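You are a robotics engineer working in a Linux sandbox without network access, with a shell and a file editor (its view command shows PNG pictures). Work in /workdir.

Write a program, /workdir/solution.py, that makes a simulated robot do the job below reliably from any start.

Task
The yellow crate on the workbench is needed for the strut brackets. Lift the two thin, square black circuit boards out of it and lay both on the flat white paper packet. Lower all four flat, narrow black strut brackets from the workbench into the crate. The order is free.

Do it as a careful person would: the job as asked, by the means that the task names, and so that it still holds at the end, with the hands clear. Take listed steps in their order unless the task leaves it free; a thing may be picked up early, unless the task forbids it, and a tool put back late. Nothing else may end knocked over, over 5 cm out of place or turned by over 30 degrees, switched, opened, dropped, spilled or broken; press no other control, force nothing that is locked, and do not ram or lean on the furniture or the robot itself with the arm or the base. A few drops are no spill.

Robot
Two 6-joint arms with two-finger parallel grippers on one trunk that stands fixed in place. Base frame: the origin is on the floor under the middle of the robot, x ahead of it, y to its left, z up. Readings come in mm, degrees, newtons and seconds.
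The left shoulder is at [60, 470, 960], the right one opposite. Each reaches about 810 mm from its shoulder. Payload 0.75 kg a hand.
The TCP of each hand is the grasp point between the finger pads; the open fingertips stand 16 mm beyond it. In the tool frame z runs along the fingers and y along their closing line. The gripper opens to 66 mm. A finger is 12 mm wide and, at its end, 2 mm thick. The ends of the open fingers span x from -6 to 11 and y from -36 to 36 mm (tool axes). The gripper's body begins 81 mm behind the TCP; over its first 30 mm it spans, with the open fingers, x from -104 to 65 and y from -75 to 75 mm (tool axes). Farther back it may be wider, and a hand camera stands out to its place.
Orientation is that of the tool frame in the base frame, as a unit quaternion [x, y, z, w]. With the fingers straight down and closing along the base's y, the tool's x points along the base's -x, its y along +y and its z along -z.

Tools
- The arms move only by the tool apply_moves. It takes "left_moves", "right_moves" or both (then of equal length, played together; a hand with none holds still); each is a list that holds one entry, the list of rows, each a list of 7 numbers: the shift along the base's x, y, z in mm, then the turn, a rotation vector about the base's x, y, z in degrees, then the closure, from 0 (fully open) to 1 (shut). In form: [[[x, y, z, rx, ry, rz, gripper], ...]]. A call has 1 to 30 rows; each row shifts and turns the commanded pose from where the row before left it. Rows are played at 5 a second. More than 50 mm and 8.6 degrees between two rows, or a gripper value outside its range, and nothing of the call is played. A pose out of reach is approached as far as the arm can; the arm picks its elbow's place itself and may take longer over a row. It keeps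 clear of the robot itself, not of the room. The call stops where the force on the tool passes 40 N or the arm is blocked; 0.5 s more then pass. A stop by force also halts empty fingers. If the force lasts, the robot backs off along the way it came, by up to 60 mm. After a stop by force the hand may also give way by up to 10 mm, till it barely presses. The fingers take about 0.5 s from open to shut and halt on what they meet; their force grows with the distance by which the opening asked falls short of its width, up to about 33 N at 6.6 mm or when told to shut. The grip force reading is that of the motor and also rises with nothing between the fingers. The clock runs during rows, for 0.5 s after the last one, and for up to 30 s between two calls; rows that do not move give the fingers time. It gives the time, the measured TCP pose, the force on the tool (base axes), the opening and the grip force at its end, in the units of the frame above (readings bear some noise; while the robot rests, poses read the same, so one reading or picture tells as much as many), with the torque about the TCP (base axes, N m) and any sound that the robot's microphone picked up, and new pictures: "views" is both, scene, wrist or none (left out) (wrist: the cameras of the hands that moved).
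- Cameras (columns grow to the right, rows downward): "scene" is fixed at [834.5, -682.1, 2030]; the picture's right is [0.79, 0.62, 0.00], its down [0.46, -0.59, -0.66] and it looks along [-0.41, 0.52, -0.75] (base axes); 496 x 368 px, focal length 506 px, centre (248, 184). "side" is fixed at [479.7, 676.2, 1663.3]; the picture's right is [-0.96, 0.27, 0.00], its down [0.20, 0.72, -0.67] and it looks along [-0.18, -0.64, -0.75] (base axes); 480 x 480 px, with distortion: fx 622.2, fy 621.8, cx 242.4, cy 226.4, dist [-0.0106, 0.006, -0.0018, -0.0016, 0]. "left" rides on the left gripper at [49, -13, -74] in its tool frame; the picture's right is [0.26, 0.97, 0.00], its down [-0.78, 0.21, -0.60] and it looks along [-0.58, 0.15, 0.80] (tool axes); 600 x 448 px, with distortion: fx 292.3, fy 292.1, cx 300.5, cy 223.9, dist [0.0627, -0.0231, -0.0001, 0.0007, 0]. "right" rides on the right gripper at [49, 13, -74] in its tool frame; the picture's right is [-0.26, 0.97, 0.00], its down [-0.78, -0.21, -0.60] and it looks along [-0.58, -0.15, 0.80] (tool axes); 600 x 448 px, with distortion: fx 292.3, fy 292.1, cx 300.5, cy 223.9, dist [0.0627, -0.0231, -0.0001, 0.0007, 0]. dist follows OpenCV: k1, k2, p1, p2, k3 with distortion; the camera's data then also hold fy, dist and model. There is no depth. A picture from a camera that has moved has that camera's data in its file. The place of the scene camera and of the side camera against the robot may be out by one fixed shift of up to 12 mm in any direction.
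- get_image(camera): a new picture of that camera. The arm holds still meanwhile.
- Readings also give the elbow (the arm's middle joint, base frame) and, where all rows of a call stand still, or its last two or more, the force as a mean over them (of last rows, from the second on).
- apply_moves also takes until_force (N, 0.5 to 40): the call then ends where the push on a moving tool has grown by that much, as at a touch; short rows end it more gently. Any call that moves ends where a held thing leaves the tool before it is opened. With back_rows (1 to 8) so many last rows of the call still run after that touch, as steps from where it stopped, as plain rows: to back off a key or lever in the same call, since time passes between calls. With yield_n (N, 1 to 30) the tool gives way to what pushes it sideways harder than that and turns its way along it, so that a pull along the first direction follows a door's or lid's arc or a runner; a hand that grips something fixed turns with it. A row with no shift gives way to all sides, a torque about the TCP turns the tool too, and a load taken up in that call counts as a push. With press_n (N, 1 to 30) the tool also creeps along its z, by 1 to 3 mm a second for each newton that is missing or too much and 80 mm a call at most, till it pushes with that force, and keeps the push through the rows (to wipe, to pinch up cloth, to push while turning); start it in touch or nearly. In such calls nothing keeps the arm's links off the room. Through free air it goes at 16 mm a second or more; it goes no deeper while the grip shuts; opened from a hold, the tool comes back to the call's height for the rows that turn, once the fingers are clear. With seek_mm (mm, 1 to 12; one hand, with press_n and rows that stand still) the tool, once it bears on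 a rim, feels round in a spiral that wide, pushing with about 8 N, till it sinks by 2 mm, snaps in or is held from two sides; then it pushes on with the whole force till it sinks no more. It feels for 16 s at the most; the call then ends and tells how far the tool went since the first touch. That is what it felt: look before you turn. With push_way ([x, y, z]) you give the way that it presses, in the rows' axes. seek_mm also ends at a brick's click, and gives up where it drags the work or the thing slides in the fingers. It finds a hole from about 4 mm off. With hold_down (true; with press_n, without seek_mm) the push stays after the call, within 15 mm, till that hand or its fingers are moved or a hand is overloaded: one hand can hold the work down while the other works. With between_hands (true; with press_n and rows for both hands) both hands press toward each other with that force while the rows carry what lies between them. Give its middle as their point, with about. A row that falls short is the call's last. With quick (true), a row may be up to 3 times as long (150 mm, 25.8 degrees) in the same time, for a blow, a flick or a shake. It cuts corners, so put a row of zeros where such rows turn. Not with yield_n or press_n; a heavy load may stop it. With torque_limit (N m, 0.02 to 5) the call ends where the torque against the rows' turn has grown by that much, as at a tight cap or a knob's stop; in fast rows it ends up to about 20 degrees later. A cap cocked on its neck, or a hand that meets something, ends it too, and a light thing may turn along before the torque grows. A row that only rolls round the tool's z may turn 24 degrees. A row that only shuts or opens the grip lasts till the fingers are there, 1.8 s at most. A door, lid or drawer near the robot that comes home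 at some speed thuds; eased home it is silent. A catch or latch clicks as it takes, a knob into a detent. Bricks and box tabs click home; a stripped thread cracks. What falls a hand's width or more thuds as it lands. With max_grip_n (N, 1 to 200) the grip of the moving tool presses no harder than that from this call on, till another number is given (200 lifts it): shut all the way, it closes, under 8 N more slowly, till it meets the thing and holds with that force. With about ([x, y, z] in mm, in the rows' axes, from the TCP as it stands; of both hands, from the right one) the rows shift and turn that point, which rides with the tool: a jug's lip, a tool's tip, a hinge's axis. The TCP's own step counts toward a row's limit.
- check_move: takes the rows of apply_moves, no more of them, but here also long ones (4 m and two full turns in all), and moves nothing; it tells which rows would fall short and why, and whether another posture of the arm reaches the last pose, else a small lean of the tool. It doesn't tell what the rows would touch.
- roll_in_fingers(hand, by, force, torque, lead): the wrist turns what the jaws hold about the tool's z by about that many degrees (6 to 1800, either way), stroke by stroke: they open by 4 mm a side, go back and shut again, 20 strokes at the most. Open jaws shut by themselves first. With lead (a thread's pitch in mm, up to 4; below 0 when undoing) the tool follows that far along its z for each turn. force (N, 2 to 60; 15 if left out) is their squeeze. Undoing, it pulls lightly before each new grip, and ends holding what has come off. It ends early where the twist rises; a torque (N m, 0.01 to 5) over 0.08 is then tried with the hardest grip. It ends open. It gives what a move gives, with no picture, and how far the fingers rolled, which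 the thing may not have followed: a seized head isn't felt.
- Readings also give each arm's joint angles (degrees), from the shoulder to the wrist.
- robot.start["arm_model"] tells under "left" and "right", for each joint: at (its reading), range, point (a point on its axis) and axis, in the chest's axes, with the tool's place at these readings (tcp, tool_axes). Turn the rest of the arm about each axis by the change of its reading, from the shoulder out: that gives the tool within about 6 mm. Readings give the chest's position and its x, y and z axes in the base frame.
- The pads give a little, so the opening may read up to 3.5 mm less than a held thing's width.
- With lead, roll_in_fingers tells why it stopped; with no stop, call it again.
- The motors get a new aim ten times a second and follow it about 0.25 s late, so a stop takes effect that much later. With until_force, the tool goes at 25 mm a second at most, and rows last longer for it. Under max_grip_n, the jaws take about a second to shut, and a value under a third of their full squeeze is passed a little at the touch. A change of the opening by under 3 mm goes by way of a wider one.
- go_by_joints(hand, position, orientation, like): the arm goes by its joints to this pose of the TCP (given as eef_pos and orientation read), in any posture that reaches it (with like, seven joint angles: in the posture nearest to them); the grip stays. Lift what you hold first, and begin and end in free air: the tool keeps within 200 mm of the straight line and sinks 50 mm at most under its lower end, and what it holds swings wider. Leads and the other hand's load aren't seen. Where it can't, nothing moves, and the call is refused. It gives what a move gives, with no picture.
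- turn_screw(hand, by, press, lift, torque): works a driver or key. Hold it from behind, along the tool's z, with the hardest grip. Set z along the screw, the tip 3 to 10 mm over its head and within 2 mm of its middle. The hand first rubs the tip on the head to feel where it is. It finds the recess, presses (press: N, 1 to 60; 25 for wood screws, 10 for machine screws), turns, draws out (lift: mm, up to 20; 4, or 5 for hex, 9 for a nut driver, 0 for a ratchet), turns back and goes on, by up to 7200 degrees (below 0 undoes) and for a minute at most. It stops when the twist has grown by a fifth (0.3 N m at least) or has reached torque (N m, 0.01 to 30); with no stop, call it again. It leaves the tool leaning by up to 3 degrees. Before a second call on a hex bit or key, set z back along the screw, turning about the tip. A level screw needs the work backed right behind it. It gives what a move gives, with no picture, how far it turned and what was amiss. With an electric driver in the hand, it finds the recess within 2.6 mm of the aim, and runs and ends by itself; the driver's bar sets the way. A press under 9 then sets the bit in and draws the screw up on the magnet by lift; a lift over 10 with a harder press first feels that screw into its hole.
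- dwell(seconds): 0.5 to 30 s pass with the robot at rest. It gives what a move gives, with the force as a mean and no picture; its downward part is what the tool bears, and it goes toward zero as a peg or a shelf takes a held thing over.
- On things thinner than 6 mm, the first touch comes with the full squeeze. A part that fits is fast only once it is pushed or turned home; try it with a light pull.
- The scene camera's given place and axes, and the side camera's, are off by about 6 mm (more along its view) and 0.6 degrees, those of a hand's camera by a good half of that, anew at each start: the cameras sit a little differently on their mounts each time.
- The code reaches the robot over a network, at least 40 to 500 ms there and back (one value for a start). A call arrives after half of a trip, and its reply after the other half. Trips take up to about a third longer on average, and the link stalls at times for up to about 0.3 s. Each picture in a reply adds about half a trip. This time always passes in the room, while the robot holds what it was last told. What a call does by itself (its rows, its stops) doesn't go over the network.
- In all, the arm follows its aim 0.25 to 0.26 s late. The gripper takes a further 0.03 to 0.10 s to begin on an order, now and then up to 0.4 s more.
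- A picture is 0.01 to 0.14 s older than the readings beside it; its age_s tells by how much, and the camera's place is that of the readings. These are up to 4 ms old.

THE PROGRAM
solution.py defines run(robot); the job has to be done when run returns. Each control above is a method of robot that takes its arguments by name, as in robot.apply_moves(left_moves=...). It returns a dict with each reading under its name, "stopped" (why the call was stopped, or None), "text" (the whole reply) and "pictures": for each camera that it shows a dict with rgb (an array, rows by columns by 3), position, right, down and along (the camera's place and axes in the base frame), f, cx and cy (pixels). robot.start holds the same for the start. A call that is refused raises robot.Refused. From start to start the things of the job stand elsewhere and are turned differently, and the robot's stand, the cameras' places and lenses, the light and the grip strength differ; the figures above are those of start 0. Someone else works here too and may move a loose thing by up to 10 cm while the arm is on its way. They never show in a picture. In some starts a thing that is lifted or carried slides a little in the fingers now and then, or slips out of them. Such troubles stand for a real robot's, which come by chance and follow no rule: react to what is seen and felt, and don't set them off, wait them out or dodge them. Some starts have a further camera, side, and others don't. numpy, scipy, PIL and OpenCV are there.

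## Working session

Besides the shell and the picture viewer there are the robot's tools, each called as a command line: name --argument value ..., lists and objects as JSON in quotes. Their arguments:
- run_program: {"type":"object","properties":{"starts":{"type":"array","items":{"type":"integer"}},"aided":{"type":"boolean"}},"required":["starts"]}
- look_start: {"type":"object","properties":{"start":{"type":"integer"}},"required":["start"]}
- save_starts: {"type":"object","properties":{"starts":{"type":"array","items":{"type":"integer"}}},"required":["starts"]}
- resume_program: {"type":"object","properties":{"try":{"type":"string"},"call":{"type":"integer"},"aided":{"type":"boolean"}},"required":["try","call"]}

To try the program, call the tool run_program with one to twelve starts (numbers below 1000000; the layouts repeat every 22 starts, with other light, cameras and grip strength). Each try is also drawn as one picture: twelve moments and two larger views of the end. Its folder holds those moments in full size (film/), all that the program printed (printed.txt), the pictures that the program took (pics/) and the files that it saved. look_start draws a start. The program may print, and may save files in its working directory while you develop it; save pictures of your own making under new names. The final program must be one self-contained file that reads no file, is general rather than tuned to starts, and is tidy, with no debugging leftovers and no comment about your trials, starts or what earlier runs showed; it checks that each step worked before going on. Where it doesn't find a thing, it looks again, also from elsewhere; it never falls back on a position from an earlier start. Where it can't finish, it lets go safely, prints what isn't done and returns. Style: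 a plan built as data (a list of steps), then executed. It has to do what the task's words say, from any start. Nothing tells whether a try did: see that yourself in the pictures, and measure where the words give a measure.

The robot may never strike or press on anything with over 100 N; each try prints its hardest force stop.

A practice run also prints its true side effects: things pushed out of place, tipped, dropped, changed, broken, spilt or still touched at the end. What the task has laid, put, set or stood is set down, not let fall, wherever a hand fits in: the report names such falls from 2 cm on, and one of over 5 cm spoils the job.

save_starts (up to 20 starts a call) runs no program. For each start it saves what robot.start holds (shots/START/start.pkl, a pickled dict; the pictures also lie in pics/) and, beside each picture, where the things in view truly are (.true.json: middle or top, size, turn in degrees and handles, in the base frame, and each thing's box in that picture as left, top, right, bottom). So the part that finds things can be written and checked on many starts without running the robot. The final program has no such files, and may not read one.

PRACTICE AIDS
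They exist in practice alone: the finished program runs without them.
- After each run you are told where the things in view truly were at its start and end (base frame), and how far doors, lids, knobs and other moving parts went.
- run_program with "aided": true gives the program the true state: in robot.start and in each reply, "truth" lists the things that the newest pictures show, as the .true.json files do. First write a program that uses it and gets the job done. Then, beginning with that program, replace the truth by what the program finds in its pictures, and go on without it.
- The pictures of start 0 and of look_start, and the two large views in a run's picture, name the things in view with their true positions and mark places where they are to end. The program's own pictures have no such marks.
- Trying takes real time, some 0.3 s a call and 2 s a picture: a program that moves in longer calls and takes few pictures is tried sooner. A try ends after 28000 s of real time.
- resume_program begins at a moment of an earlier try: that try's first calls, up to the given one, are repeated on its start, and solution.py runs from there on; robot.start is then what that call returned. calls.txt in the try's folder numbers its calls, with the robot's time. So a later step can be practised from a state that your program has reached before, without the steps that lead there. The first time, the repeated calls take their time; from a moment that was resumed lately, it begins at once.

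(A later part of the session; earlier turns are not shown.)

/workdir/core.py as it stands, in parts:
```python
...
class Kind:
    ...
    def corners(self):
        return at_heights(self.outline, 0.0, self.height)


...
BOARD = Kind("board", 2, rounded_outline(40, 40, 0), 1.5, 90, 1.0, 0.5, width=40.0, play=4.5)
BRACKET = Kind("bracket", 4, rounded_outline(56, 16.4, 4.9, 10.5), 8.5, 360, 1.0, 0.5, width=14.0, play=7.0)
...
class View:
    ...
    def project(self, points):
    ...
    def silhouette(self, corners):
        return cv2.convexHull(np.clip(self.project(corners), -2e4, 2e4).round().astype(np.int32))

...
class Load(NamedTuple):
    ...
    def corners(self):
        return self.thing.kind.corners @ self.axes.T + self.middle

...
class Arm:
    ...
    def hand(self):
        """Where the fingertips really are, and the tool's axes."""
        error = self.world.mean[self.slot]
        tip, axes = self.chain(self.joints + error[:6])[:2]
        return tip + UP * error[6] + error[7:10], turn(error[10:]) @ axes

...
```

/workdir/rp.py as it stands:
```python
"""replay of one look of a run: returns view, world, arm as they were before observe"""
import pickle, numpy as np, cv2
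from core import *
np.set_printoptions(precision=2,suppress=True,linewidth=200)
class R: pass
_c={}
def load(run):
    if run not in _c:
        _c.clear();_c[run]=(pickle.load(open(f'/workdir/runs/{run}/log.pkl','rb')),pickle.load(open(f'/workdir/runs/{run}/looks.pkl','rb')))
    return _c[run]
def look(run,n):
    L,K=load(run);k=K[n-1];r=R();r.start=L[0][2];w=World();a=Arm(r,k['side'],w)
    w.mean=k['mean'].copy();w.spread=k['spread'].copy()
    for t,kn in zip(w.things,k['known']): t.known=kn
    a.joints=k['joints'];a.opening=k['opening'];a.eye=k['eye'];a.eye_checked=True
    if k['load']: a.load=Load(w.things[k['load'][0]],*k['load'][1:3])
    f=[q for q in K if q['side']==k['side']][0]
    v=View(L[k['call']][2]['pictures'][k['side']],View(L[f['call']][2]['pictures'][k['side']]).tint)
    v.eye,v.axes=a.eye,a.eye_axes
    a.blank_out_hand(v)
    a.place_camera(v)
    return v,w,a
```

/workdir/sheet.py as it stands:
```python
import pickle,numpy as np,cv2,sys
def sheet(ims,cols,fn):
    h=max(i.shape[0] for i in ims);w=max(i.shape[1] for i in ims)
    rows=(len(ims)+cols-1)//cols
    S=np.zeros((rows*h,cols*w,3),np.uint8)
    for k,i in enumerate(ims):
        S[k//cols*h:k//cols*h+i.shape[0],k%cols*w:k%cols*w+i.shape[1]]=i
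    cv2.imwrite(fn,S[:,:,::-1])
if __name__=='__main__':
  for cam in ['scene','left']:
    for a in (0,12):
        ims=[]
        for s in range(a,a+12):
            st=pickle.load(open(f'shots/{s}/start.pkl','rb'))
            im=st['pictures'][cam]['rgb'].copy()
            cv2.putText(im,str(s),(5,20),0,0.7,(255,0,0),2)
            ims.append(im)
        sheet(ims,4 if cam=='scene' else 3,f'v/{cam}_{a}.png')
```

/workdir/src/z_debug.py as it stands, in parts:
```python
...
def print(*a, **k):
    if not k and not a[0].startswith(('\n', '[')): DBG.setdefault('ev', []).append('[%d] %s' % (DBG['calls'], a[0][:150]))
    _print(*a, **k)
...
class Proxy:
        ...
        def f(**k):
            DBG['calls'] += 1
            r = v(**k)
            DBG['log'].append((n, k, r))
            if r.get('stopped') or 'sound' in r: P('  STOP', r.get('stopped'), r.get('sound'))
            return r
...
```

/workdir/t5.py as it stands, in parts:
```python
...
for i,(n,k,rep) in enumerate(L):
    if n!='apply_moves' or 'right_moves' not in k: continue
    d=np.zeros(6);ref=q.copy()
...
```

run_program --starts '[8,11,12,21,6,7,9,10]'

```text
start 8: the program ran to its end; ended at 375 s after 233 calls; force stops 0; side effects: none; picture: runs/010_start8/film.png
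truly, at the start (base frame, mm): square sensor board middle [414.0, 30.0, 907.0], turned -90.0 degrees; white packet middle [635.0, -160.0, 902.0], turned -172.0 degrees; square sensor board middle [465.0, 30.0, 908.0], turned -90.0 degrees; strut bracket middle [477.0, -103.0, 904.0], turned 141.0 degrees; yellow crate middle [439.0, 30.0, 936.0], turned -90.0 degrees; strut bracket middle [522.0, -90.0, 904.0], turned -126.0 degrees; strut bracket middle [520.0, -133.0, 904.0], turned -127.0 degrees; strut bracket middle [469.0, -156.0, 904.0], turned -124.0 degrees
truly, at the end (base frame, mm): square sensor board middle [624.0, -192.0, 907.0], turned -75.0 degrees; white packet middle [635.0, -160.0, 902.0], turned -172.0 degrees; square sensor board middle [624.0, -131.0, 907.0], turned -66.0 degrees; strut bracket middle [482.0, 10.0, 908.0], turned 0.0 degrees; yellow crate middle [444.0, 29.0, 935.0], turned -90.0 degrees; strut bracket middle [433.0, 53.0, 908.0], turned -148.0 degrees; strut bracket middle [476.0, 44.0, 908.0], turned -168.0 degrees; strut bracket middle [424.0, 18.0, 908.0], turned 178.0 degrees; hex driver middle [422.0, -707.0, 909.0], turned 73.0 degrees; screw drawer middle [538.0, -757.0, 923.0], turned -76.0 degrees































































































































































































































































































































































































































































































































































































































































































































































































































































































































































































































































































































































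













































































































































































































































































































































































































































































































































































































































































































































































































































































































































































































































































































































































































































































































































































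[233] The job is done.
[233 375s] real time 578 cpu 36

start 11: the program ran to its end; ended at 269 s after 194 calls; force stops 0; side effects: none; picture: runs/010_start11/film.png
truly, at the start (base frame, mm): square sensor board middle [364.0, -20.0, 907.0], turned -90.0 degrees; white packet middle [570.0, -138.0, 902.0], turned 167.0 degrees; square sensor board middle [415.0, -20.0, 908.0], turned -90.0 degrees; strut bracket middle [427.0, -153.0, 904.0], turned 141.0 degrees; yellow crate middle [389.0, -20.0, 936.0], turned -90.0 degrees; strut bracket middle [472.0, -140.0, 904.0], turned -126.0 degrees; strut bracket middle [470.0, -183.0, 904.0], turned -127.0 degrees; strut bracket middle [419.0, -206.0, 904.0], turned -124.0 degrees; nut bag middle [548.0, 34.0, 909.0], turned -63.0 degrees
truly, at the end (base frame, mm): square sensor board middle [567.0, -116.0, 907.0], turned -78.0 degrees; white packet middle [571.0, -142.0, 902.0], turned 167.0 degrees; square sensor board middle [559.0, -171.0, 907.0], turned -93.0 degrees; strut bracket middle [425.0, 6.0, 908.0], turned -171.0 degrees; yellow crate middle [388.0, -14.0, 935.0], turned -89.0 degrees; strut bracket middle [354.0, -29.0, 908.0], turned 179.0 degrees; strut bracket middle [368.0, 0.0, 908.0], turned -179.0 degrees; strut bracket middle [415.0, -26.0, 908.0], turned -180.0 degrees; hex driver middle [372.0, -757.0, 909.0], turned 73.0 degrees; hex driver middle [489.0, -765.0, 908.0], turned 4.0 degrees; cap screw middle [447.0, -798.0, 919.0], turned -84.0 degrees; cap screw middle [450.0, -805.0, 918.0], turned 120.0 degrees; cap screw middle [445.0, -813.0, 915.0], turned 55.0 degrees; cap screw middle [454.0, -813.0, 918.0], turned 80.0 degrees




































































































































































































































































































































































































































































































































































































































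








































































































































































































































































































































































































































































































































































































































































































































































































































































































































































































































































































































































































































































































































































































































































































































































































































































































































































































































































































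[194] The job is done.
[194 269s] real time 425 cpu 32

start 12: the program ran to its end; ended at 266 s after 199 calls; force stops 0; side effects: none; picture: runs/010_start12/film.png
truly, at the start (base frame, mm): square sensor board middle [414.0, -20.0, 907.0], turned -90.0 degrees; white packet middle [627.0, -188.0, 902.0], turned -148.0 degrees; square sensor board middle [465.0, -20.0, 908.0], turned -90.0 degrees; strut bracket middle [477.0, -153.0, 904.0], turned 141.0 degrees; yellow crate middle [439.0, -20.0, 936.0], turned -90.0 degrees; strut bracket middle [522.0, -140.0, 904.0], turned -126.0 degrees; strut bracket middle [520.0, -184.0, 904.0], turned -127.0 degrees; strut bracket middle [469.0, -207.0, 904.0], turned -124.0 degrees; nut bag middle [598.0, 34.0, 909.0], turned -63.0 degrees
truly, at the end (base frame, mm): square sensor board middle [597.0, -168.0, 907.0], turned -60.0 degrees; white packet middle [626.0, -187.0, 902.0], turned -148.0 degrees; square sensor board middle [634.0, -217.0, 907.0], turned -63.0 degrees; strut bracket middle [474.0, -38.0, 908.0], turned 180.0 degrees; yellow crate middle [438.0, -21.0, 935.0], turned -90.0 degrees; strut bracket middle [472.0, -10.0, 908.0], turned -165.0 degrees; strut bracket middle [417.0, -4.0, 908.0], turned 179.0 degrees; strut bracket middle [415.0, -33.0, 908.0], turned 179.0 degrees; hex driver middle [422.0, -757.0, 909.0], turned 73.0 degrees; hex driver middle [539.0, -766.0, 908.0], turned 4.0 degrees



























































































































































































































































































































































































































































































































































































































































































































































































































































































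

















































































































































































































































































































































































































































































































































































































































































































































































































































































































































































































































































































































































































































































































































































































































































































































































































































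[199] The job is done.
[199 266s] real time 412 cpu 32

start 21: the program ran to its end; ended at 369 s after 222 calls; force stops 0; side effects: table part was dropped, not set down; square sensor board was let fall 10 cm into its place; picture: runs/010_start21/film.png
truly, at the start (base frame, mm): square sensor board middle [414.0, -70.0, 907.0], turned -90.0 degrees; white packet middle [639.0, -284.0, 902.0], turned 76.0 degrees; square sensor board middle [465.0, -70.0, 908.0], turned -90.0 degrees; strut bracket middle [477.0, -203.0, 904.0], turned 141.0 degrees; yellow crate middle [439.0, -70.0, 936.0], turned -90.0 degrees; strut bracket middle [522.0, -190.0, 904.0], turned -126.0 degrees; strut bracket middle [520.0, -234.0, 904.0], turned -127.0 degrees; strut bracket middle [469.0, -257.0, 904.0], turned -124.0 degrees
truly, at the end (base frame, mm): square sensor board middle [663.0, -291.0, 907.0], turned -86.0 degrees; white packet middle [641.0, -284.0, 902.0], turned 76.0 degrees; square sensor board middle [610.0, -276.0, 907.0], turned -94.0 degrees; strut bracket middle [469.0, -82.0, 917.0], turned -177.0 degrees; yellow crate middle [438.0, -70.0, 935.0], turned -88.0 degrees; strut bracket middle [406.0, -84.0, 908.0], turned 180.0 degrees; strut bracket middle [420.0, -56.0, 908.0], turned -180.0 degrees; strut bracket middle [468.0, -83.0, 908.0], turned -178.0 degrees





























































































































































































































































































































































































































































































































































































































































































































































































































































































































































































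







































































































































































































































































































































































































































































































































































































































































































































































































































































































































































































































































































































































































































































































































































































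[59] lay board 2 on the packet: stopped in row 5 (right hand): the held thing left the tool; the commanded pose is now the measured one
[222] The job is done.
[222 369s] real time 556 cpu 37

start 6: the program ran to its end; ended at 262 s after 190 calls; force stops 0; side effects: none; picture: runs/010_start6/film.png
truly, at the start (base frame, mm): square sensor board middle [364.0, -20.0, 907.0], turned -90.0 degrees; white packet middle [587.0, -134.0, 902.0], turned -73.0 degrees; square sensor board middle [415.0, -20.0, 908.0], turned -90.0 degrees; strut bracket middle [427.0, -153.0, 904.0], turned 141.0 degrees; yellow crate middle [389.0, -20.0, 936.0], turned -90.0 degrees; strut bracket middle [472.0, -140.0, 904.0], turned -126.0 degrees; strut bracket middle [470.0, -184.0, 904.0], turned -127.0 degrees; strut bracket middle [419.0, -207.0, 904.0], turned -124.0 degrees
truly, at the end (base frame, mm): square sensor board middle [556.0, -145.0, 907.0], turned -71.0 degrees; white packet middle [588.0, -135.0, 902.0], turned -73.0 degrees; square sensor board middle [605.0, -132.0, 907.0], turned -63.0 degrees; strut bracket middle [427.0, -34.0, 908.0], turned -177.0 degrees; yellow crate middle [389.0, -19.0, 935.0], turned -88.0 degrees; strut bracket middle [358.0, -4.0, 908.0], turned -180.0 degrees; strut bracket middle [420.0, -6.0, 908.0], turned -176.0 degrees; strut bracket middle [362.0, -34.0, 908.0], turned -179.0 degrees; hex driver middle [372.0, -757.0, 909.0], turned 73.0 degrees; hex driver middle [489.0, -766.0, 908.0], turned 4.0 degrees
















































































































































































































































































































































































































































































































































































































































































































































































































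




























































































































































































































































































































































































































































































































































































































































































































































































































































































































































































































































































































































































































































































































































































































































































































































































































































































































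[190] The job is done.
[190 262s] real time 414 cpu 32

start 7: the program ran to its end; ended at 277 s after 191 calls; force stops 0; side effects: none; picture: runs/010_start7/film.png
truly, at the start (base frame, mm): square sensor board middle [364.0, -20.0, 907.0], turned -90.0 degrees; white packet middle [580.0, -156.0, 902.0], turned 108.0 degrees; square sensor board middle [415.0, -20.0, 908.0], turned -90.0 degrees; strut bracket middle [427.0, -153.0, 904.0], turned 141.0 degrees; yellow crate middle [389.0, -20.0, 936.0], turned -90.0 degrees; strut bracket middle [472.0, -140.0, 904.0], turned -126.0 degrees; strut bracket middle [470.0, -183.0, 904.0], turned -127.0 degrees; strut bracket middle [419.0, -206.0, 904.0], turned -124.0 degrees; nut bag middle [548.0, 34.0, 909.0], turned -63.0 degrees
truly, at the end (base frame, mm): square sensor board middle [598.0, -154.0, 907.0], turned -69.0 degrees; white packet middle [582.0, -157.0, 902.0], turned 108.0 degrees; square sensor board middle [552.0, -167.0, 907.0], turned -72.0 degrees; strut bracket middle [426.0, -2.0, 908.0], turned -177.0 degrees; yellow crate middle [388.0, -15.0, 935.0], turned -89.0 degrees; strut bracket middle [363.0, -2.0, 908.0], turned -178.0 degrees; strut bracket middle [354.0, -28.0, 908.0], turned -180.0 degrees; strut bracket middle [416.0, -30.0, 908.0], turned 178.0 degrees; cap screw middle [438.0, -732.0, 902.0], turned 111.0 degrees; hex driver middle [372.0, -757.0, 909.0], turned 73.0 degrees; hex driver middle [489.0, -765.0, 908.0], turned 4.0 degrees; cap screw middle [447.0, -798.0, 919.0], turned -84.0 degrees; cap screw middle [450.0, -805.0, 918.0], turned 120.0 degrees; cap screw middle [445.0, -813.0, 915.0], turned 55.0 degrees; cap screw middle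 [454.0, -813.0, 918.0], turned 80.0 degrees; cap screw middle [451.0, -820.0, 920.0], turned 82.0 degrees





















































































































































































































































































































































































































































































































































































































































































































































































































































































































































































































































































































































































































































































































































































































































































































































































































































































































































































































































































































































































































































































































































































































































































































































































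























































































































































[191] The job is done.
[191 277s] real time 429 cpu 33

start 9: the program ran to its end; ended at 289 s after 190 calls; force stops 0; side effects: none; picture: runs/010_start9/film.png
truly, at the start (base frame, mm): square sensor board middle [364.0, -20.0, 907.0], turned -90.0 degrees; white packet middle [575.0, -228.0, 902.0], turned -155.0 degrees; square sensor board middle [415.0, -20.0, 908.0], turned -90.0 degrees; strut bracket middle [427.0, -153.0, 904.0], turned 141.0 degrees; yellow crate middle [389.0, -20.0, 936.0], turned -90.0 degrees; strut bracket middle [472.0, -140.0, 904.0], turned -126.0 degrees; strut bracket middle [470.0, -183.0, 904.0], turned -127.0 degrees; strut bracket middle [419.0, -206.0, 904.0], turned -124.0 degrees
truly, at the end (base frame, mm): square sensor board middle [589.0, -256.0, 907.0], turned -65.0 degrees; white packet middle [576.0, -228.0, 902.0], turned -154.0 degrees; square sensor board middle [563.0, -200.0, 907.0], turned -64.0 degrees; strut bracket middle [427.0, -1.0, 908.0], turned -174.0 degrees; yellow crate middle [390.0, -16.0, 935.0], turned -88.0 degrees; strut bracket middle [368.0, -1.0, 908.0], turned -177.0 degrees; strut bracket middle [358.0, -28.0, 908.0], turned -178.0 degrees; strut bracket middle [421.0, -27.0, 908.0], turned -178.0 degrees; hex driver middle [372.0, -757.0, 909.0], turned 73.0 degrees; hex driver middle [489.0, -765.0, 908.0], turned 4.0 degrees; cap screw middle [445.0, -813.0, 915.0], turned 55.0 degrees
































































































































































































































































































































































































































































































































































































































































































































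












































































































































































































































































































































































































































































































































































































































































































































































































































































































































































































































































































































































































































































































































































































































































































































































































































































































































































































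[190] The job is done.
[190 289s] real time 460 cpu 35

start 10: the program ran to its end; ended at 351 s after 192 calls; force stops 0; side effects: none; picture: runs/010_start10/film.png
truly, at the start (base frame, mm): square sensor board middle [364.0, -20.0, 907.0], turned -90.0 degrees; white packet middle [569.0, -250.0, 902.0], turned -81.0 degrees; square sensor board middle [415.0, -20.0, 908.0], turned -90.0 degrees; strut bracket middle [427.0, -153.0, 904.0], turned 141.0 degrees; yellow crate middle [389.0, -20.0, 936.0], turned -90.0 degrees; strut bracket middle [472.0, -140.0, 904.0], turned -126.0 degrees; strut bracket middle [470.0, -183.0, 904.0], turned -127.0 degrees; strut bracket middle [419.0, -206.0, 904.0], turned -124.0 degrees
truly, at the end (base frame, mm): square sensor board middle [542.0, -255.0, 907.0], turned -78.0 degrees; white packet middle [571.0, -252.0, 902.0], turned -81.0 degrees; square sensor board middle [601.0, -246.0, 907.0], turned -77.0 degrees; strut bracket middle [420.0, -26.0, 917.0], turned -176.0 degrees; yellow crate middle [388.0, -15.0, 935.0], turned -88.0 degrees; strut bracket middle [354.0, -31.0, 908.0], turned -179.0 degrees; strut bracket middle [370.0, -1.0, 908.0], turned -176.0 degrees; strut bracket middle [418.0, -26.0, 908.0], turned -177.0 degrees; cap screw middle [438.0, -732.0, 902.0], turned 111.0 degrees; hex driver middle [372.0, -757.0, 909.0], turned 73.0 degrees; hex driver middle [489.0, -765.0, 908.0], turned 4.0 degrees; cap screw middle [447.0, -798.0, 919.0], turned -84.0 degrees; cap screw middle [461.0, -806.0, 919.0], turned 7.0 degrees; cap screw middle [445.0, -813.0, 915.0], turned 55.0 degrees; cap screw middle [454.0, -813.0, 918.0], turned 80.0 degrees; cap screw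 middle [451.0, -820.0, 920.0], turned 82.0 degrees












































































































































































































































































































































































































































































































































































































































































































































































































































































































































































































































































































































































































































































































































































































































































































































































































































































































































































































































































































































































































































































































































































































































































































































































































































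
































































































[192] The job is done.
[192 351s] real time 525 cpu 33
```

```bash
cd /workdir; grep -v "^$" runs/010_start21/printed.txt | awk -F'[][ ]' '$2>=52 && $2<=100 || /^[a-z]/' | grep -v "  move" | cut -c1-170 | head -50; python3 - <<'E'
import pickle
L=pickle.load(open('/workdir/runs/010_start21/log.pkl','rb'))
print(L[59][2]['text'][:400]); print(L[60][2]['text'][:200])
E
```

```text
[52 91s]  aim board 2 [416.9 -72.2 905.1   1.    2.4  -0.3] cost 3.1
[54 94s]   touch 0.7 off [ 0.9  0.3  0.7 -0.1  0.5  0.5] F [12.1, 13.5, 14.5]
[55 96s]   opening 0.0 38.7 33.6
[58 102s] look 17 [ 580 -303 1033   17   12    1] ks-kkkkk pa0.84/0.16
[59 102s]   STOP stopped in row 5 (right hand): the held thing left the tool; the commanded pose is now the measured one None
lay board 2 on the packet: stopped in row 5 (right hand): the held thing left the tool; the commanded pose is now the measured one
[62 110s]   opening 66.0 66.0 0.0
[63 110s]   discovered board 2 [ 651.8 -289.     0. ]
[63 110s] look 18 [ 579 -317 1064   16   15    0] kssskkkk pa0.82/0.76 bo0.60/1.00
[65 114s]   opening 49.0 49.1 0.1
[66 114s] look 19 [ 648 -289 1014    0   28    3] ksskkkkk pa0.77/0.36 bo0.80/0.47
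[68 118s] look 20 [ 649 -290  955   -1   25    2] ksskkkkk pa0.88/0.43 bo0.78/0.79
[75 127s] look 21 [ 652 -289  921   -2   20    0] kssskkkk pa0.87/0.34 bo0.86/0.74 bo0.89/0.30
[78 131s]  aim board 2 [ 652.  -288.7  906.3   -1.3   19.5    0. ] cost 0.8
[80 135s]   touch 0.7 off [ 2.9  0.8  0.7 -0.1  1.1  0.4] F [24.2, 8.4, 9.5]
[81 136s]   opening 0.0 38.7 32.5
[84 141s] look 22 [ 584 -301 1045   17   13    1] ks-kkkkk pa0.81/0.17
[86 144s] look 23 [ 671 -296  997    3   31    3] ks-kkkkk pa0.93/0.18
[88 148s] look 24 [ 667 -296  949    3   26    1] ks-kkkkk pa0.75/0.22
[90 151s]  aim packet 1 [ 666.3 -296.2  907.3    2.9   21.4    0.6] cost 1.4
[92 154s]   touch 0.0 off [0.9 1.2 0.  0.1 1.  0.4] F [25.1, 10.2, 7.4]
[94 157s]   opening 45.7 45.8 0.0
[96 159s] look 25 [ 668 -294 1006    3   31    3] kskkkkkk pa0.67/0.24
[96 159s] PLACED 443,-70,0 643,-287,-14 664,-295,3 612,-279,-4 523,-235,-127 525,-192,-126 480,-205,-219 472,-258,-124
[98 165s]   opening 28.0 27.7 0.1
[99 165s] look 26 [ 472 -258 1018   55    9    1] kkksssss bo0.88/0.46 br0.83/1.00 br0.87/0.92 br0.89/0.71 br0.91/0.84
[59] lay board 2 on the packet: stopped in row 5 (right hand): the held thing left the tool; the commanded pose is now the measured one
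time_s: 104.4
left_eef_pos: [301.1, 470.5, 1178.6]
left_orientation: [-0.001, 1.0, -0.001, -0.005]
left_wrist_force: [0.3, -0.5, -0.3]
left_ft_torque: [-0.03, -0.03, 0.0]
left_opening: 66.0
left_grasp_force: 0.1
left_joint angles: [-0.2, -17.7, 0.0, 85.2, 0.1, 113.1, -0.1]
left_elbow: [26.0, 470.1, 1263.8]
right_eef_pos: [641.2, -296.2, 1011.7]
right_orientation: [-0.061, 0.973, 0.013, 0.22]
right
time_s: 105.9
left_eef_pos: [301.1, 470.5, 1178.6]
left_orientation: [-0.001, 1.0, -0.001, -0.005]
left_wrist_force: [-0.1, 0.3, 0.5]
left_mean force: [-0.06, -0.21, -0.15]
left_ft_torque: [0.01, -0.0
```

View /workdir/runs/010_start21/film.png

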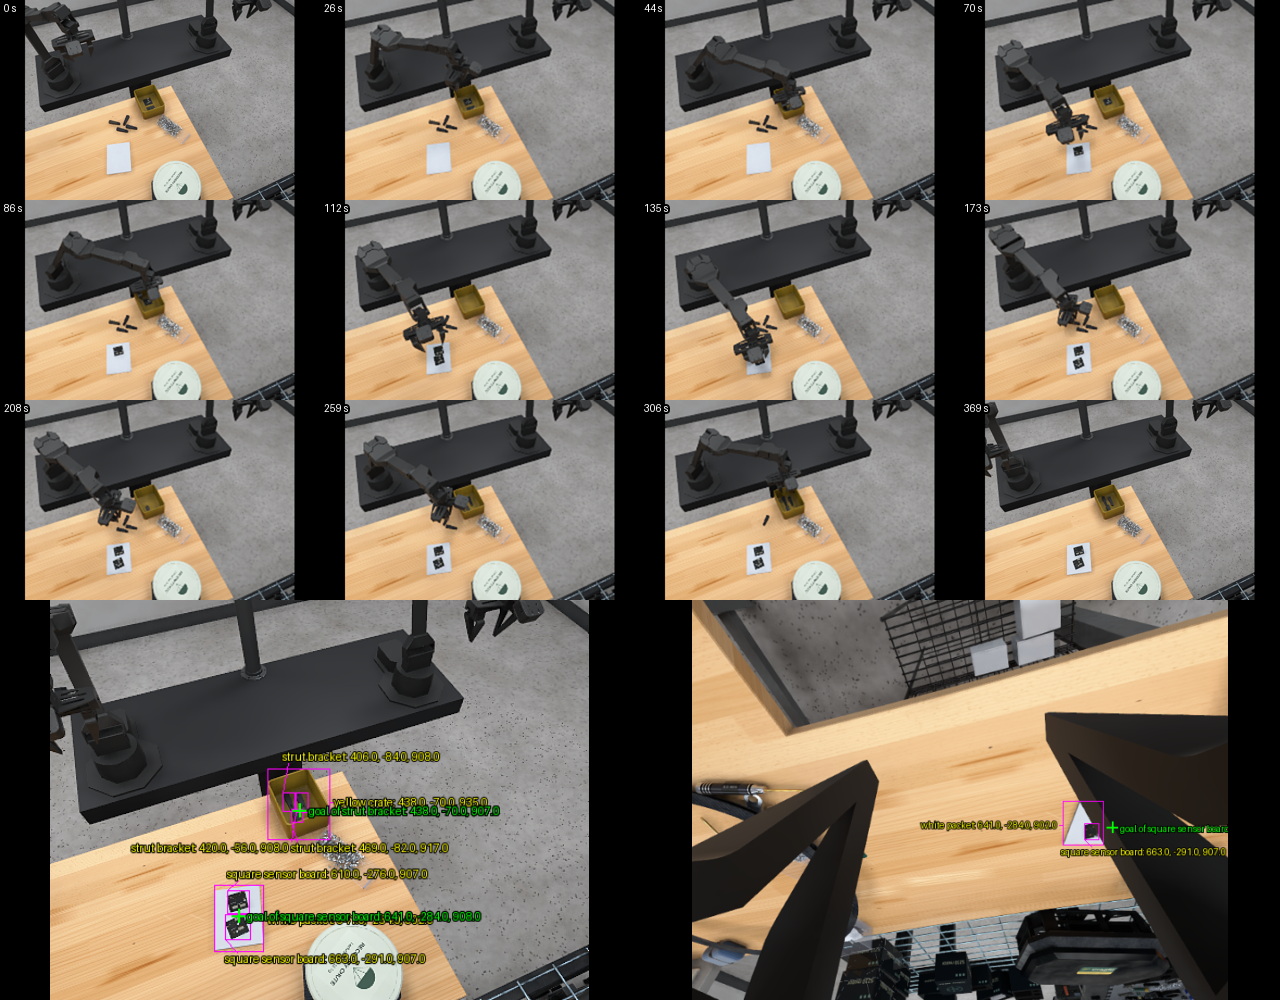

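```bash
cd /workdir && python3 - <<'E'
from rp import *
from sheet import sheet
L,K=load('010_start21')
for i in list(range(53,61))+list(range(80,88)):
    n,k,r=L[i];print(i,n,r['time_s'],r['right_opening'],r['right_grasp_force'],r['right_eef_pos'],len(k.get('right_moves',[[]])[0]))
print([l for l in L[59][2]['text'].split('\n') if not l.startswith(('left','right','chest'))])
ns=[n for n in range(1,len(K)+1) if K[n-1]['load']][:8];print(ns)
ims=[]
for n in ns:
    v,w,a=look('010_start21',n);im=np.clip((v.rgb/255)**0.6*255,0,255).astype(np.uint8)[60:260,170:450]
    im=cv2.resize(im,None,fx=1.6,fy=1.6,interpolation=cv2.INTER_CUBIC)
    for p in (a.load.corners@a.hand()[1].T+a.hand()[0]): cv2.circle(im,tuple(((v.project(p)-[170,60])*1.6).round().astype(int).tolist()),2,(255,0,0),-1)
    cv2.putText(im,str(n),(5,20),0,0.7,(255,255,0),2);ims.append(im)
sheet(ims,3,'v/s.png')
E
```

```text
53 apply_moves 92.8 48.2 0.1 [416.4, -70.1, 919.7] 5
54 apply_moves 94.0 48.2 0.1 [416.5, -69.9, 919.7] 2
55 apply_moves 96.0 38.7 33.6 [416.6, -70.1, 919.8] 4
56 apply_moves 98.5 38.7 33.2 [415.3, -70.6, 1003.6] 8
57 apply_moves 101.6 38.7 32.9 [576.8, -299.3, 1048.5] 11Traceback (most recent call last):
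  File "<stdin>", line 5, in <module>
KeyError: 'time_s'
```

View /workdir/v/s.png

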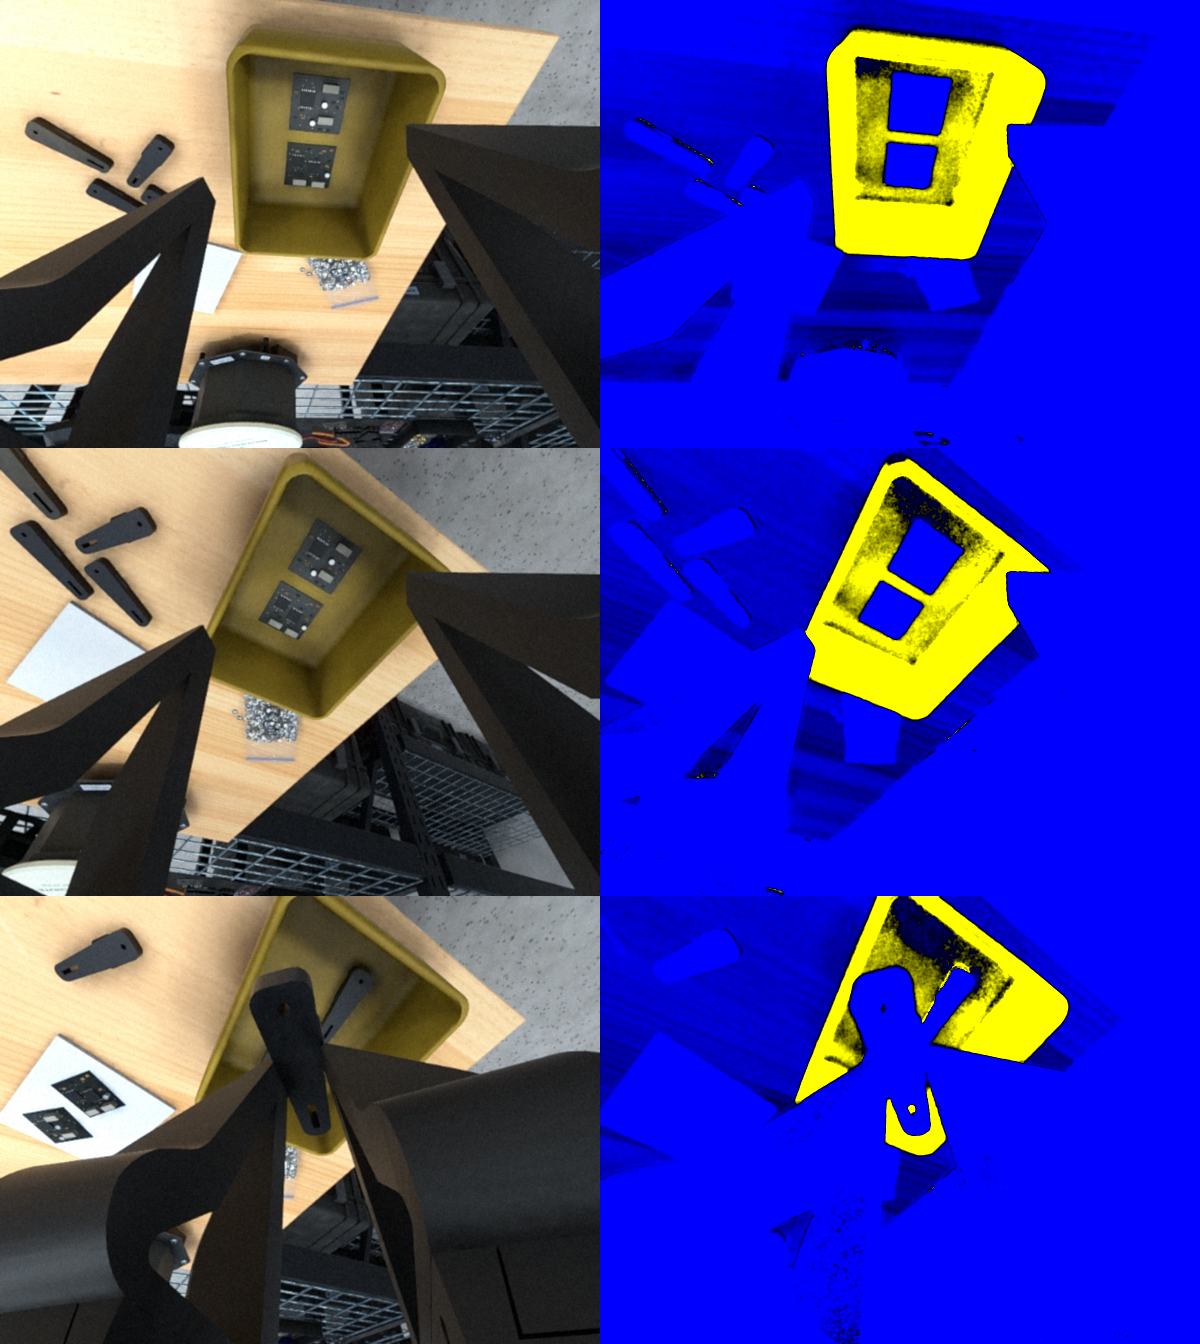

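```bash
cd /workdir && cat > ld.py <<'E'
from rp import *
from sheet import sheet
import sys
def crop(run,n):
    v,w,a=look(run,n);im=np.clip((v.rgb/255)**0.6*255,0,255).astype(np.uint8)[40:270,170:450]
    im=cv2.resize(im,None,fx=1.5,fy=1.5,interpolation=cv2.INTER_CUBIC)
    for p in (a.load.corners@a.hand()[1].T+a.hand()[0]): cv2.circle(im,tuple(((v.project(p)-[170,40])*1.5).round().astype(int).tolist()),2,(255,0,0),-1)
    cv2.putText(im,run[4:]+' '+str(n),(5,20),0,0.7,(255,255,0),2);return im
if __name__=='__main__':
    run=sys.argv[1];sheet([crop(run,int(n)) for n in sys.argv[2:]],3,'v/s.png')
E
python3 - <<'E'
from rp import *
L,K=load('010_start21')
for i in list(range(58,61))+list(range(80,88)):
    n,k,r=L[i]
    if n=='apply_moves': print(i,n,r['time_s'],r['right_opening'],r['right_grasp_force'],r['right_eef_pos'],len(k.get('right_moves',[[]])[0]))
print([l for l in L[59][2]['text'].split('\n') if not l.startswith(('left','right','chest'))])
print([n for n in range(1,len(K)+1) if K[n-1]['load']][:8])
E
python3 ld.py 010_start21 9 10 11 17 22 23
```

```text
59 apply_moves 104.4 0.0 26.2 [641.2, -296.2, 1011.7] 5
60 apply_moves 105.9 0.0 25.6 [640.9, -296.2, 1011.9] 3
80 apply_moves 134.6 49.1 0.1 [649.2, -281.5, 923.3] 2
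81 apply_moves 136.4 38.7 32.5 [650.0, -281.3, 923.3] 4
82 apply_moves 139.0 38.7 32.8 [648.5, -281.3, 1019.2] 8
83 apply_moves 141.1 38.7 33.1 [581.1, -297.9, 1060.6] 6
85 apply_moves 144.2 38.7 32.8 [661.8, -290.0, 1012.4] 6
87 apply_moves 147.5 38.7 32.9 [659.9, -289.4, 964.9] 9
['time_s: 104.4', 'stopped in row 5 (right hand): the held thing left the tool; the commanded pose is now the measured one']
[9, 10, 11, 17, 22, 23, 24, 29]
```

View /workdir/v/s.png

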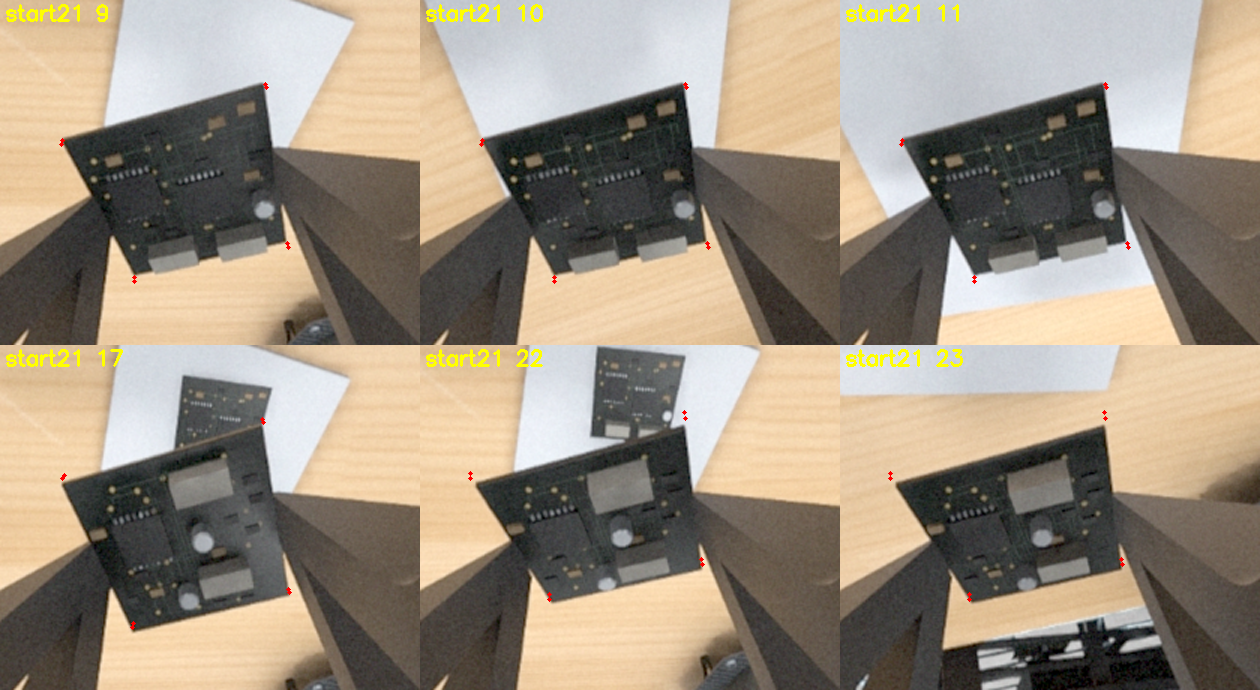

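```bash
cd /workdir && sed -n 53,62p runs/010_start21/calls.txt | cut -c1-120; cat > solution.py <<'E'
import pickle, numpy as np, cv2
L=pickle.load(open('/workdir/runs/010_start21/log.pkl','rb'))
def run(robot):
    ims=[]
    def show(tag,r):
        print(tag,r['time_s'],r['right_opening'],r['right_grasp_force'],r['right_eef_pos'],r['stopped'])
        ims.append((r['time_s'],r['pictures']['right']['rgb']))
    still=dict(right_moves=[[[0,0,0,0,0,0,1.0]]*2],views='wrist')
    show('still',robot.apply_moves(**still))
    for i in (56,57):
        k=dict(L[i][1]);k['views']='wrist';show(i,robot.apply_moves(**k))
    for j in range(6): show('still',robot.apply_moves(**still))
    k=dict(L[59][1]);k['views']='wrist';show(59,robot.apply_moves(**k))
    for j in range(3): show('still',robot.apply_moves(**still))
    pickle.dump(ims,open('ims.pkl','wb'))
E
```

```text
53 92.8 s apply_moves
54 94.0 s apply_moves
55 96.0 s apply_moves
56 98.5 s apply_moves
57 101.6 s apply_moves
58 101.9 s get_image
59 104.4 s apply_moves
60 105.9 s apply_moves
61 107.7 s apply_moves
62 109.6 s apply_moves
```

resume_program --try "010_start21" --call 55

```text
start 21: the program ran to its end; ended at 118 s after 13 calls; force stops 0; side effects: table part is still touched; picture: runs/011_start21/film.png
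truly, at the start (base frame, mm): square sensor board middle [414.0, -70.0, 907.0], turned -90.0 degrees; white packet middle [639.0, -284.0, 902.0], turned 76.0 degrees; square sensor board middle [465.0, -70.0, 908.0], turned -90.0 degrees; strut bracket middle [477.0, -203.0, 904.0], turned 141.0 degrees; yellow crate middle [439.0, -70.0, 936.0], turned -90.0 degrees; strut bracket middle [522.0, -190.0, 904.0], turned -126.0 degrees; strut bracket middle [520.0, -234.0, 904.0], turned -127.0 degrees; strut bracket middle [469.0, -257.0, 904.0], turned -124.0 degrees
truly, at the end (base frame, mm): square sensor board middle [653.0, -297.0, 992.0], turned -84.0 degrees; white packet middle [639.0, -284.0, 902.0], turned 76.0 degrees; square sensor board middle [610.0, -277.0, 907.0], turned -96.0 degrees; strut bracket middle [477.0, -203.0, 904.0], turned 141.0 degrees; yellow crate middle [439.0, -69.0, 935.0], turned -89.0 degrees; strut bracket middle [522.0, -190.0, 904.0], turned -126.0 degrees; strut bracket middle [520.0, -234.0, 904.0], turned -127.0 degrees; strut bracket middle [469.0, -257.0, 904.0], turned -124.0 degrees; round pod lid middle [853.0, -118.0, 1014.0], turned -62.0 degrees; parachute pod middle [853.0, -118.0, 955.0], turned -62.0 degrees; nut bag middle [599.0, -16.0, 909.0], turned -63.0 degrees
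still 97.2 38.7 32.8 [416.5, -70.5, 919.8] None
56 99.8 38.7 32.6 [415.3, -70.1, 1003.6] None
57 103.0 38.7 33.0 [574.8, -300.8, 1049.1] None
still 104.4 38.7 33.2 [575.0, -300.8, 1049.3] None
still 105.9 38.7 32.7 [575.2, -300.9, 1049.4] None
still 107.3 38.7 32.9 [575.3, -300.9, 1049.5] None
still 108.6 38.7 33.3 [575.5, -301.1, 1049.8] None
still 110.0 38.7 32.8 [575.6, -301.1, 1049.8] None
still 111.4 38.7 33.2 [575.7, -301.2, 1049.8] None
59 113.4 37.8 29.6 [648.0, -295.6, 1012.7] None
still 115.3 32.3 32.1 [648.1, -295.6, 1007.9] None
still 116.7 32.3 31.7 [648.3, -295.7, 1008.1] None
still 118.1 32.3 32.0 [648.5, -295.8, 1008.2] None
```

```bash
cd /workdir && cat > cr.py <<'E'
import pickle,sys,cv2,numpy as np
from sheet import sheet
ims=pickle.load(open(f'runs/{sys.argv[1]}/ims.pkl','rb'));out=[]
ref=cv2.cvtColor(ims[1][1],cv2.COLOR_RGB2GRAY).astype(np.float32)
def shift(g,box):
    x0,y0,x1,y1=box;r=cv2.matchTemplate(cv2.resize(g[y0-8:y1+8,x0-8:x1+8],None,fx=8,fy=8,interpolation=cv2.INTER_CUBIC),cv2.resize(ref[y0:y1,x0:x1],None,fx=8,fy=8,interpolation=cv2.INTER_CUBIC),cv2.TM_CCOEFF_NORMED)
    _,m,_,p=cv2.minMaxLoc(r);return '%.2f,%.2f(%.2f)'%(p[0]/8-8,p[1]/8-8,m)
for t,im in ims:
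    g=cv2.cvtColor(im,cv2.COLOR_RGB2GRAY).astype(np.float32)
    print(t,shift(g,(232,130,280,165)),shift(g,(285,115,335,150)),shift(g,(270,185,340,215)))
    c=np.clip((im/255)**0.6*255,0,255).astype(np.uint8)[40:270,170:450].copy();cv2.putText(c,str(t),(5,20),0,0.7,(255,255,0),2);out.append(cv2.resize(c,None,fx=1.5,fy=1.5))
sheet([out[int(k)] for k in sys.argv[2:]],3,'v/s.png')
E
python3 cr.py 011_start21 0 1 2 8 9 10
```

```text
97.2 0.00,0.12(0.63) 0.25,1.25(0.81) 0.12,0.00(0.99)
99.8 0.00,0.00(1.00) 0.00,0.00(1.00) 0.00,0.00(1.00)
103.0 0.00,0.00(0.77) 0.12,-0.38(0.97) 0.00,-0.50(0.93)
104.4 0.00,0.00(0.76) 0.12,-0.38(0.97) 0.00,-0.50(0.93)
105.9 0.00,0.00(0.76) 0.12,-0.38(0.96) 0.00,-0.50(0.93)
107.3 0.00,0.00(0.77) 0.12,-0.38(0.97) 0.00,-0.50(0.93)
108.6 0.00,0.00(0.77) 0.12,-0.38(0.97) 0.00,-0.50(0.93)
110.0 0.00,0.00(0.77) 0.12,-0.38(0.96) 0.00,-0.50(0.93)
111.4 0.00,0.00(0.76) 0.12,-0.38(0.97) 0.00,-0.50(0.93)
113.4 -0.12,-4.88(0.71) -1.00,-4.50(0.58) -0.75,-4.75(0.95)
115.3 0.62,-7.50(0.61) -1.00,-7.50(0.61) -0.88,-7.88(0.95)
116.7 0.62,-7.50(0.62) -0.88,-7.50(0.61) -0.75,-7.88(0.95)
118.1 0.62,-7.50(0.63) -1.00,-7.50(0.60) -0.88,-7.88(0.95)
```

View /workdir/v/s.png

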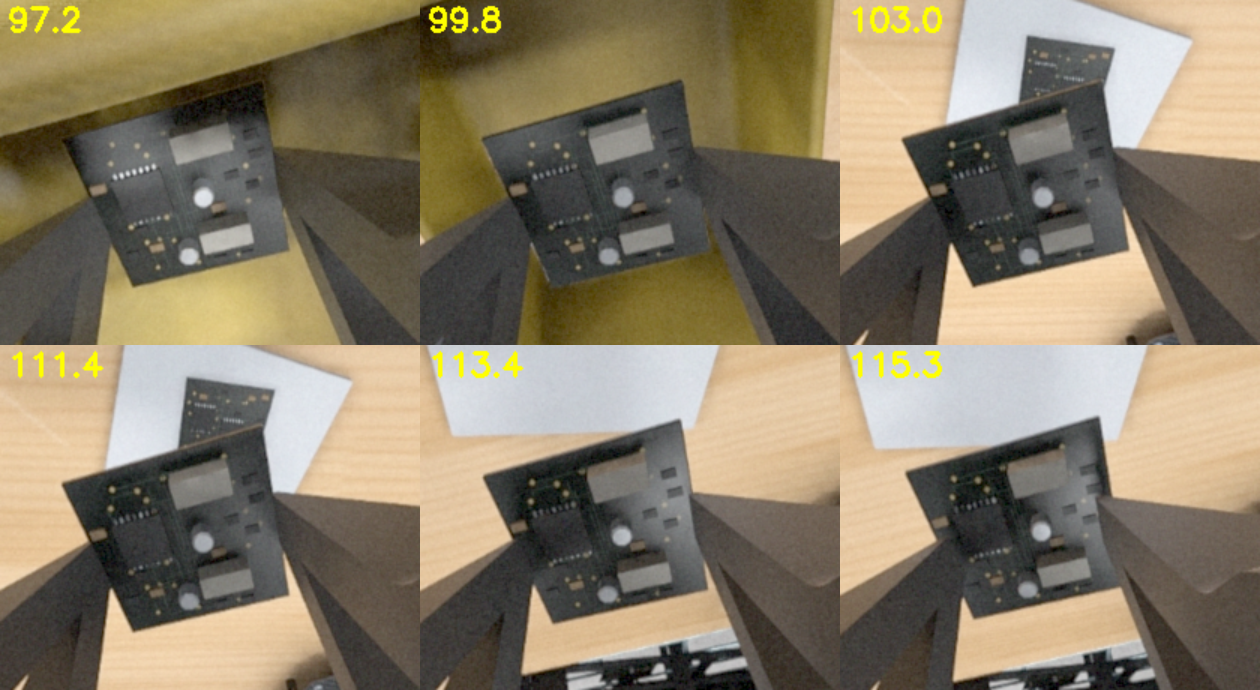

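```bash
cd /workdir && cat > sl.py <<'E'
from rp import *
import sys
def shifts(run):
    L,K=load(run);out=[];prev=None
    for n in range(1,len(K)+1):
        k=K[n-1]
        if not k['load']: prev=None;continue
        v,w,a=look(run,n);g=v.rgb[...,1]
        if prev is None or prev[2]!=k['load'][0] or not np.allclose(prev[3],k['load'][1]):
            out.append('|'+a.load.thing.kind.name[:2])
            m=np.zeros(g.shape,np.uint8);cv2.fillConvexPoly(m,v.silhouette(a.load.corners@a.hand()[1].T+a.hand()[0]),1)
            if a.load.thing.kind is BOARD: m=cv2.erode(m,np.ones((21,21),np.uint8))
            prev=(g,m,k['load'][0],k['load'][1])
            if a.load.thing.kind is BRACKET: prev=(cv2.GaussianBlur(v.dark,(0,0),1),cv2.dilate(m,np.ones((5,5),np.uint8)),*prev[2:])
            continue
        if a.load.thing.kind is BRACKET: g=cv2.GaussianBlur(v.dark,(0,0),1)
        x,y,W,H=cv2.boundingRect(prev[1]);P=14
        if y<P: H-=P-y;y=P
        t=prev[0][y:y+H,x:x+W];r=cv2.matchTemplate(g[y-P:y+H+P,x-P:x+W+P],t,cv2.TM_CCOEFF_NORMED,mask=prev[1][y:y+H,x:x+W].astype(np.float32))
        r=cv2.resize(np.nan_to_num(r),None,fx=10,fy=10,interpolation=cv2.INTER_CUBIC);_,q,_,p=cv2.minMaxLoc(r)
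        out.append('%.1f,%.1f%s'%((p[0]+.5)/10-.5-P,(p[1]+.5)/10-.5-P,'' if q>0.6 else '?'))
    return ' '.join(out).replace('-0.0','0').replace('0.0','0')
for run in sys.argv[1:]: print(run,shifts(run))
E
python3 sl.py $(ls runs | grep "^00[89]\|^010" | grep -v 009_start11) | cut -c1-330
```

```text
008_start2 |bo -0.3,0.2 -0.3,0.2 |bo 0.2,0.2 0.2,0.2 |br 0.4,0.8 0.4,3.2 |br 0.8,0.8 0.8,2.4 |br -0.3,0.2 -0.2,2.4 |br 0.3,0.2 0.3,2.4
009_start0 |bo -0.2,0.2 -0.2,0.2 |bo -0.1,0.2 -0.1,0.2 |br 0.3,0.6 0.7,1.6 |br 0.4,0.3 1.3,0.9 |br 1.2,0.7 0.4,1.8? |br 0.4,-1.4? -1.3,8.6?
009_start1 |bo 0.2,0.2? 0.2,0.2 |bo -0.2,0.6? -0.2,0.3? |br -0.3,0.3 -3.6,13.2? |br 0.4,1.2 0.4,1.8 |br -0.2,-0.2 -0.2,-0.2 -0.2,-0.2 0.3,0.6 0.4,0.2 0.2,0.2 -0.2,-0.2 -0.3,0.7 |br -0.3,-0.4 -0.2,-0.2 -0.2,-0.2 0.3,0.7 0.6,0.4 0.2,0.6 0.3,-1.2 0.2,0.3 -0.2,-0.3 0.2,0.2 -0.3,-0.1 0.3,0.6 0.4,0.3 0.2,0.2 -0.3,-0.4 -0.4,-0.3 -0.4,-
009_start15 |bo 0.1,-0.1 0.1,-0.1 |bo -0.1,0.2 -0.1,0.2 |br -0.3,0.2 -0.3,1.8 |br 0.6,1.6 1.3,2.6 |br -0.2,-0.4 -0.3,1.3 |br -0.2,-1.1 0.4,0.8
009_start3 |bo -0.1,0.2 0.1,0.1 |bo 0.1,0.2 0.2,0.1 |br -0.6,0.7 -0.8,1.6 |br 0.4,1.2 -0.2,1.6 |br -0.3,0.3 -0.4,2.4 |br -0.4,0.3 -0.2,2.1
009_start5 |bo 0.1,-0.1 0.1,-0.1 |bo 0.1,0.1 -0.1,-0.1 |br -0.1,-0.3 -3.3,14.4? |br 0.4,0.6 0.7,6.4 |br -0.3,-0.3 -0.2,2.4 |br 0.2,-0.3 -0.7,-0.2?
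010_start10 |bo 0.1,0.1 0.1,0.1 |bo -0.1,-0.1 -0.1,-0.1 |br 0.2,0.6 -0.4,2.4 |br 1.6,2.6 1.4,5.2 |br -0.2,0.3 -0.6,2.4 |br -0.2,-0.4 -0.1,2.2
010_start11 |bo 0.1,-0.1 0.2,-0.2 |bo -0.2,0.2 -0.2,0.2 |br -0.2,-0.3 -0.3,2.4 |br 0.7,0.9 0.3,2.8 |br -0.2,-0.3 0.2,3.6 |br 0.3,0.2 -0.3,1.6
010_start12 |bo -0.2,0.2 -0.1,0.1 |bo 0.2,0.2 0.2,0.2 |br -0.7,0.6 -0.6,3.4 |br 0.4,1.2 -0.2,2.4 |br -0.2,1.3 -0.2,2.6 |br -0.4,1.2 -0.4,2.6
010_start21 |bo 0.1,-0.1 0.1,-0.1 |bo |bo 0.2,0.2 0.1,0.2 |br -0.2,0.2 -0.7,3.2? |br 0.3,1.2 0.4,2.6 |br 0.2,0.2 0.4,4.4 |br -0.2,0.3 -0.2,2.1
010_start6 |bo -0.1,0.1 -0.1,-0.1 |bo 0.2,0.2 0.2,0.2 |br -0.3,0.6 -0.4,2.6 |br 0.4,0.6 0.4,1.6 |br -0.2,0.4 2.4,10.6 |br -0.4,0.7 0.2,2.8
010_start7 |bo 0.2,0.1 0.2,-0.1 |bo -0.2,0.2 -0.1,0.2 |br 0.3,0.7 0.4,2.6 |br 0.8,0.8 0.8,2.6 |br -0.3,-0.6 0.8,3.2 |br 0.2,0.2 0.2,2.4
010_start8 |bo 0.1,0.2 -0.1,0.1 |bo 0.2,0.2 0.2,0.2 |br -0.6,-0.2 -0.6,2.4 |br 0.1,0.3 -0.2,1.6 |br -0.7,-0.1 0.2,0.8 |br -0.8,1.1 -0.6,2.2?
010_start9 |bo 0.1,0.1 0.1,0.1 |bo 0.1,-0.1 0.1,-0.1 |br -0.1,0.2 -0.2,3.4 |br 0.7,0.4 0.6,1.9 |br -0.3,-0.6 1.6,6.4 |br -0.1,-0.4 -0.2,1.4?
```

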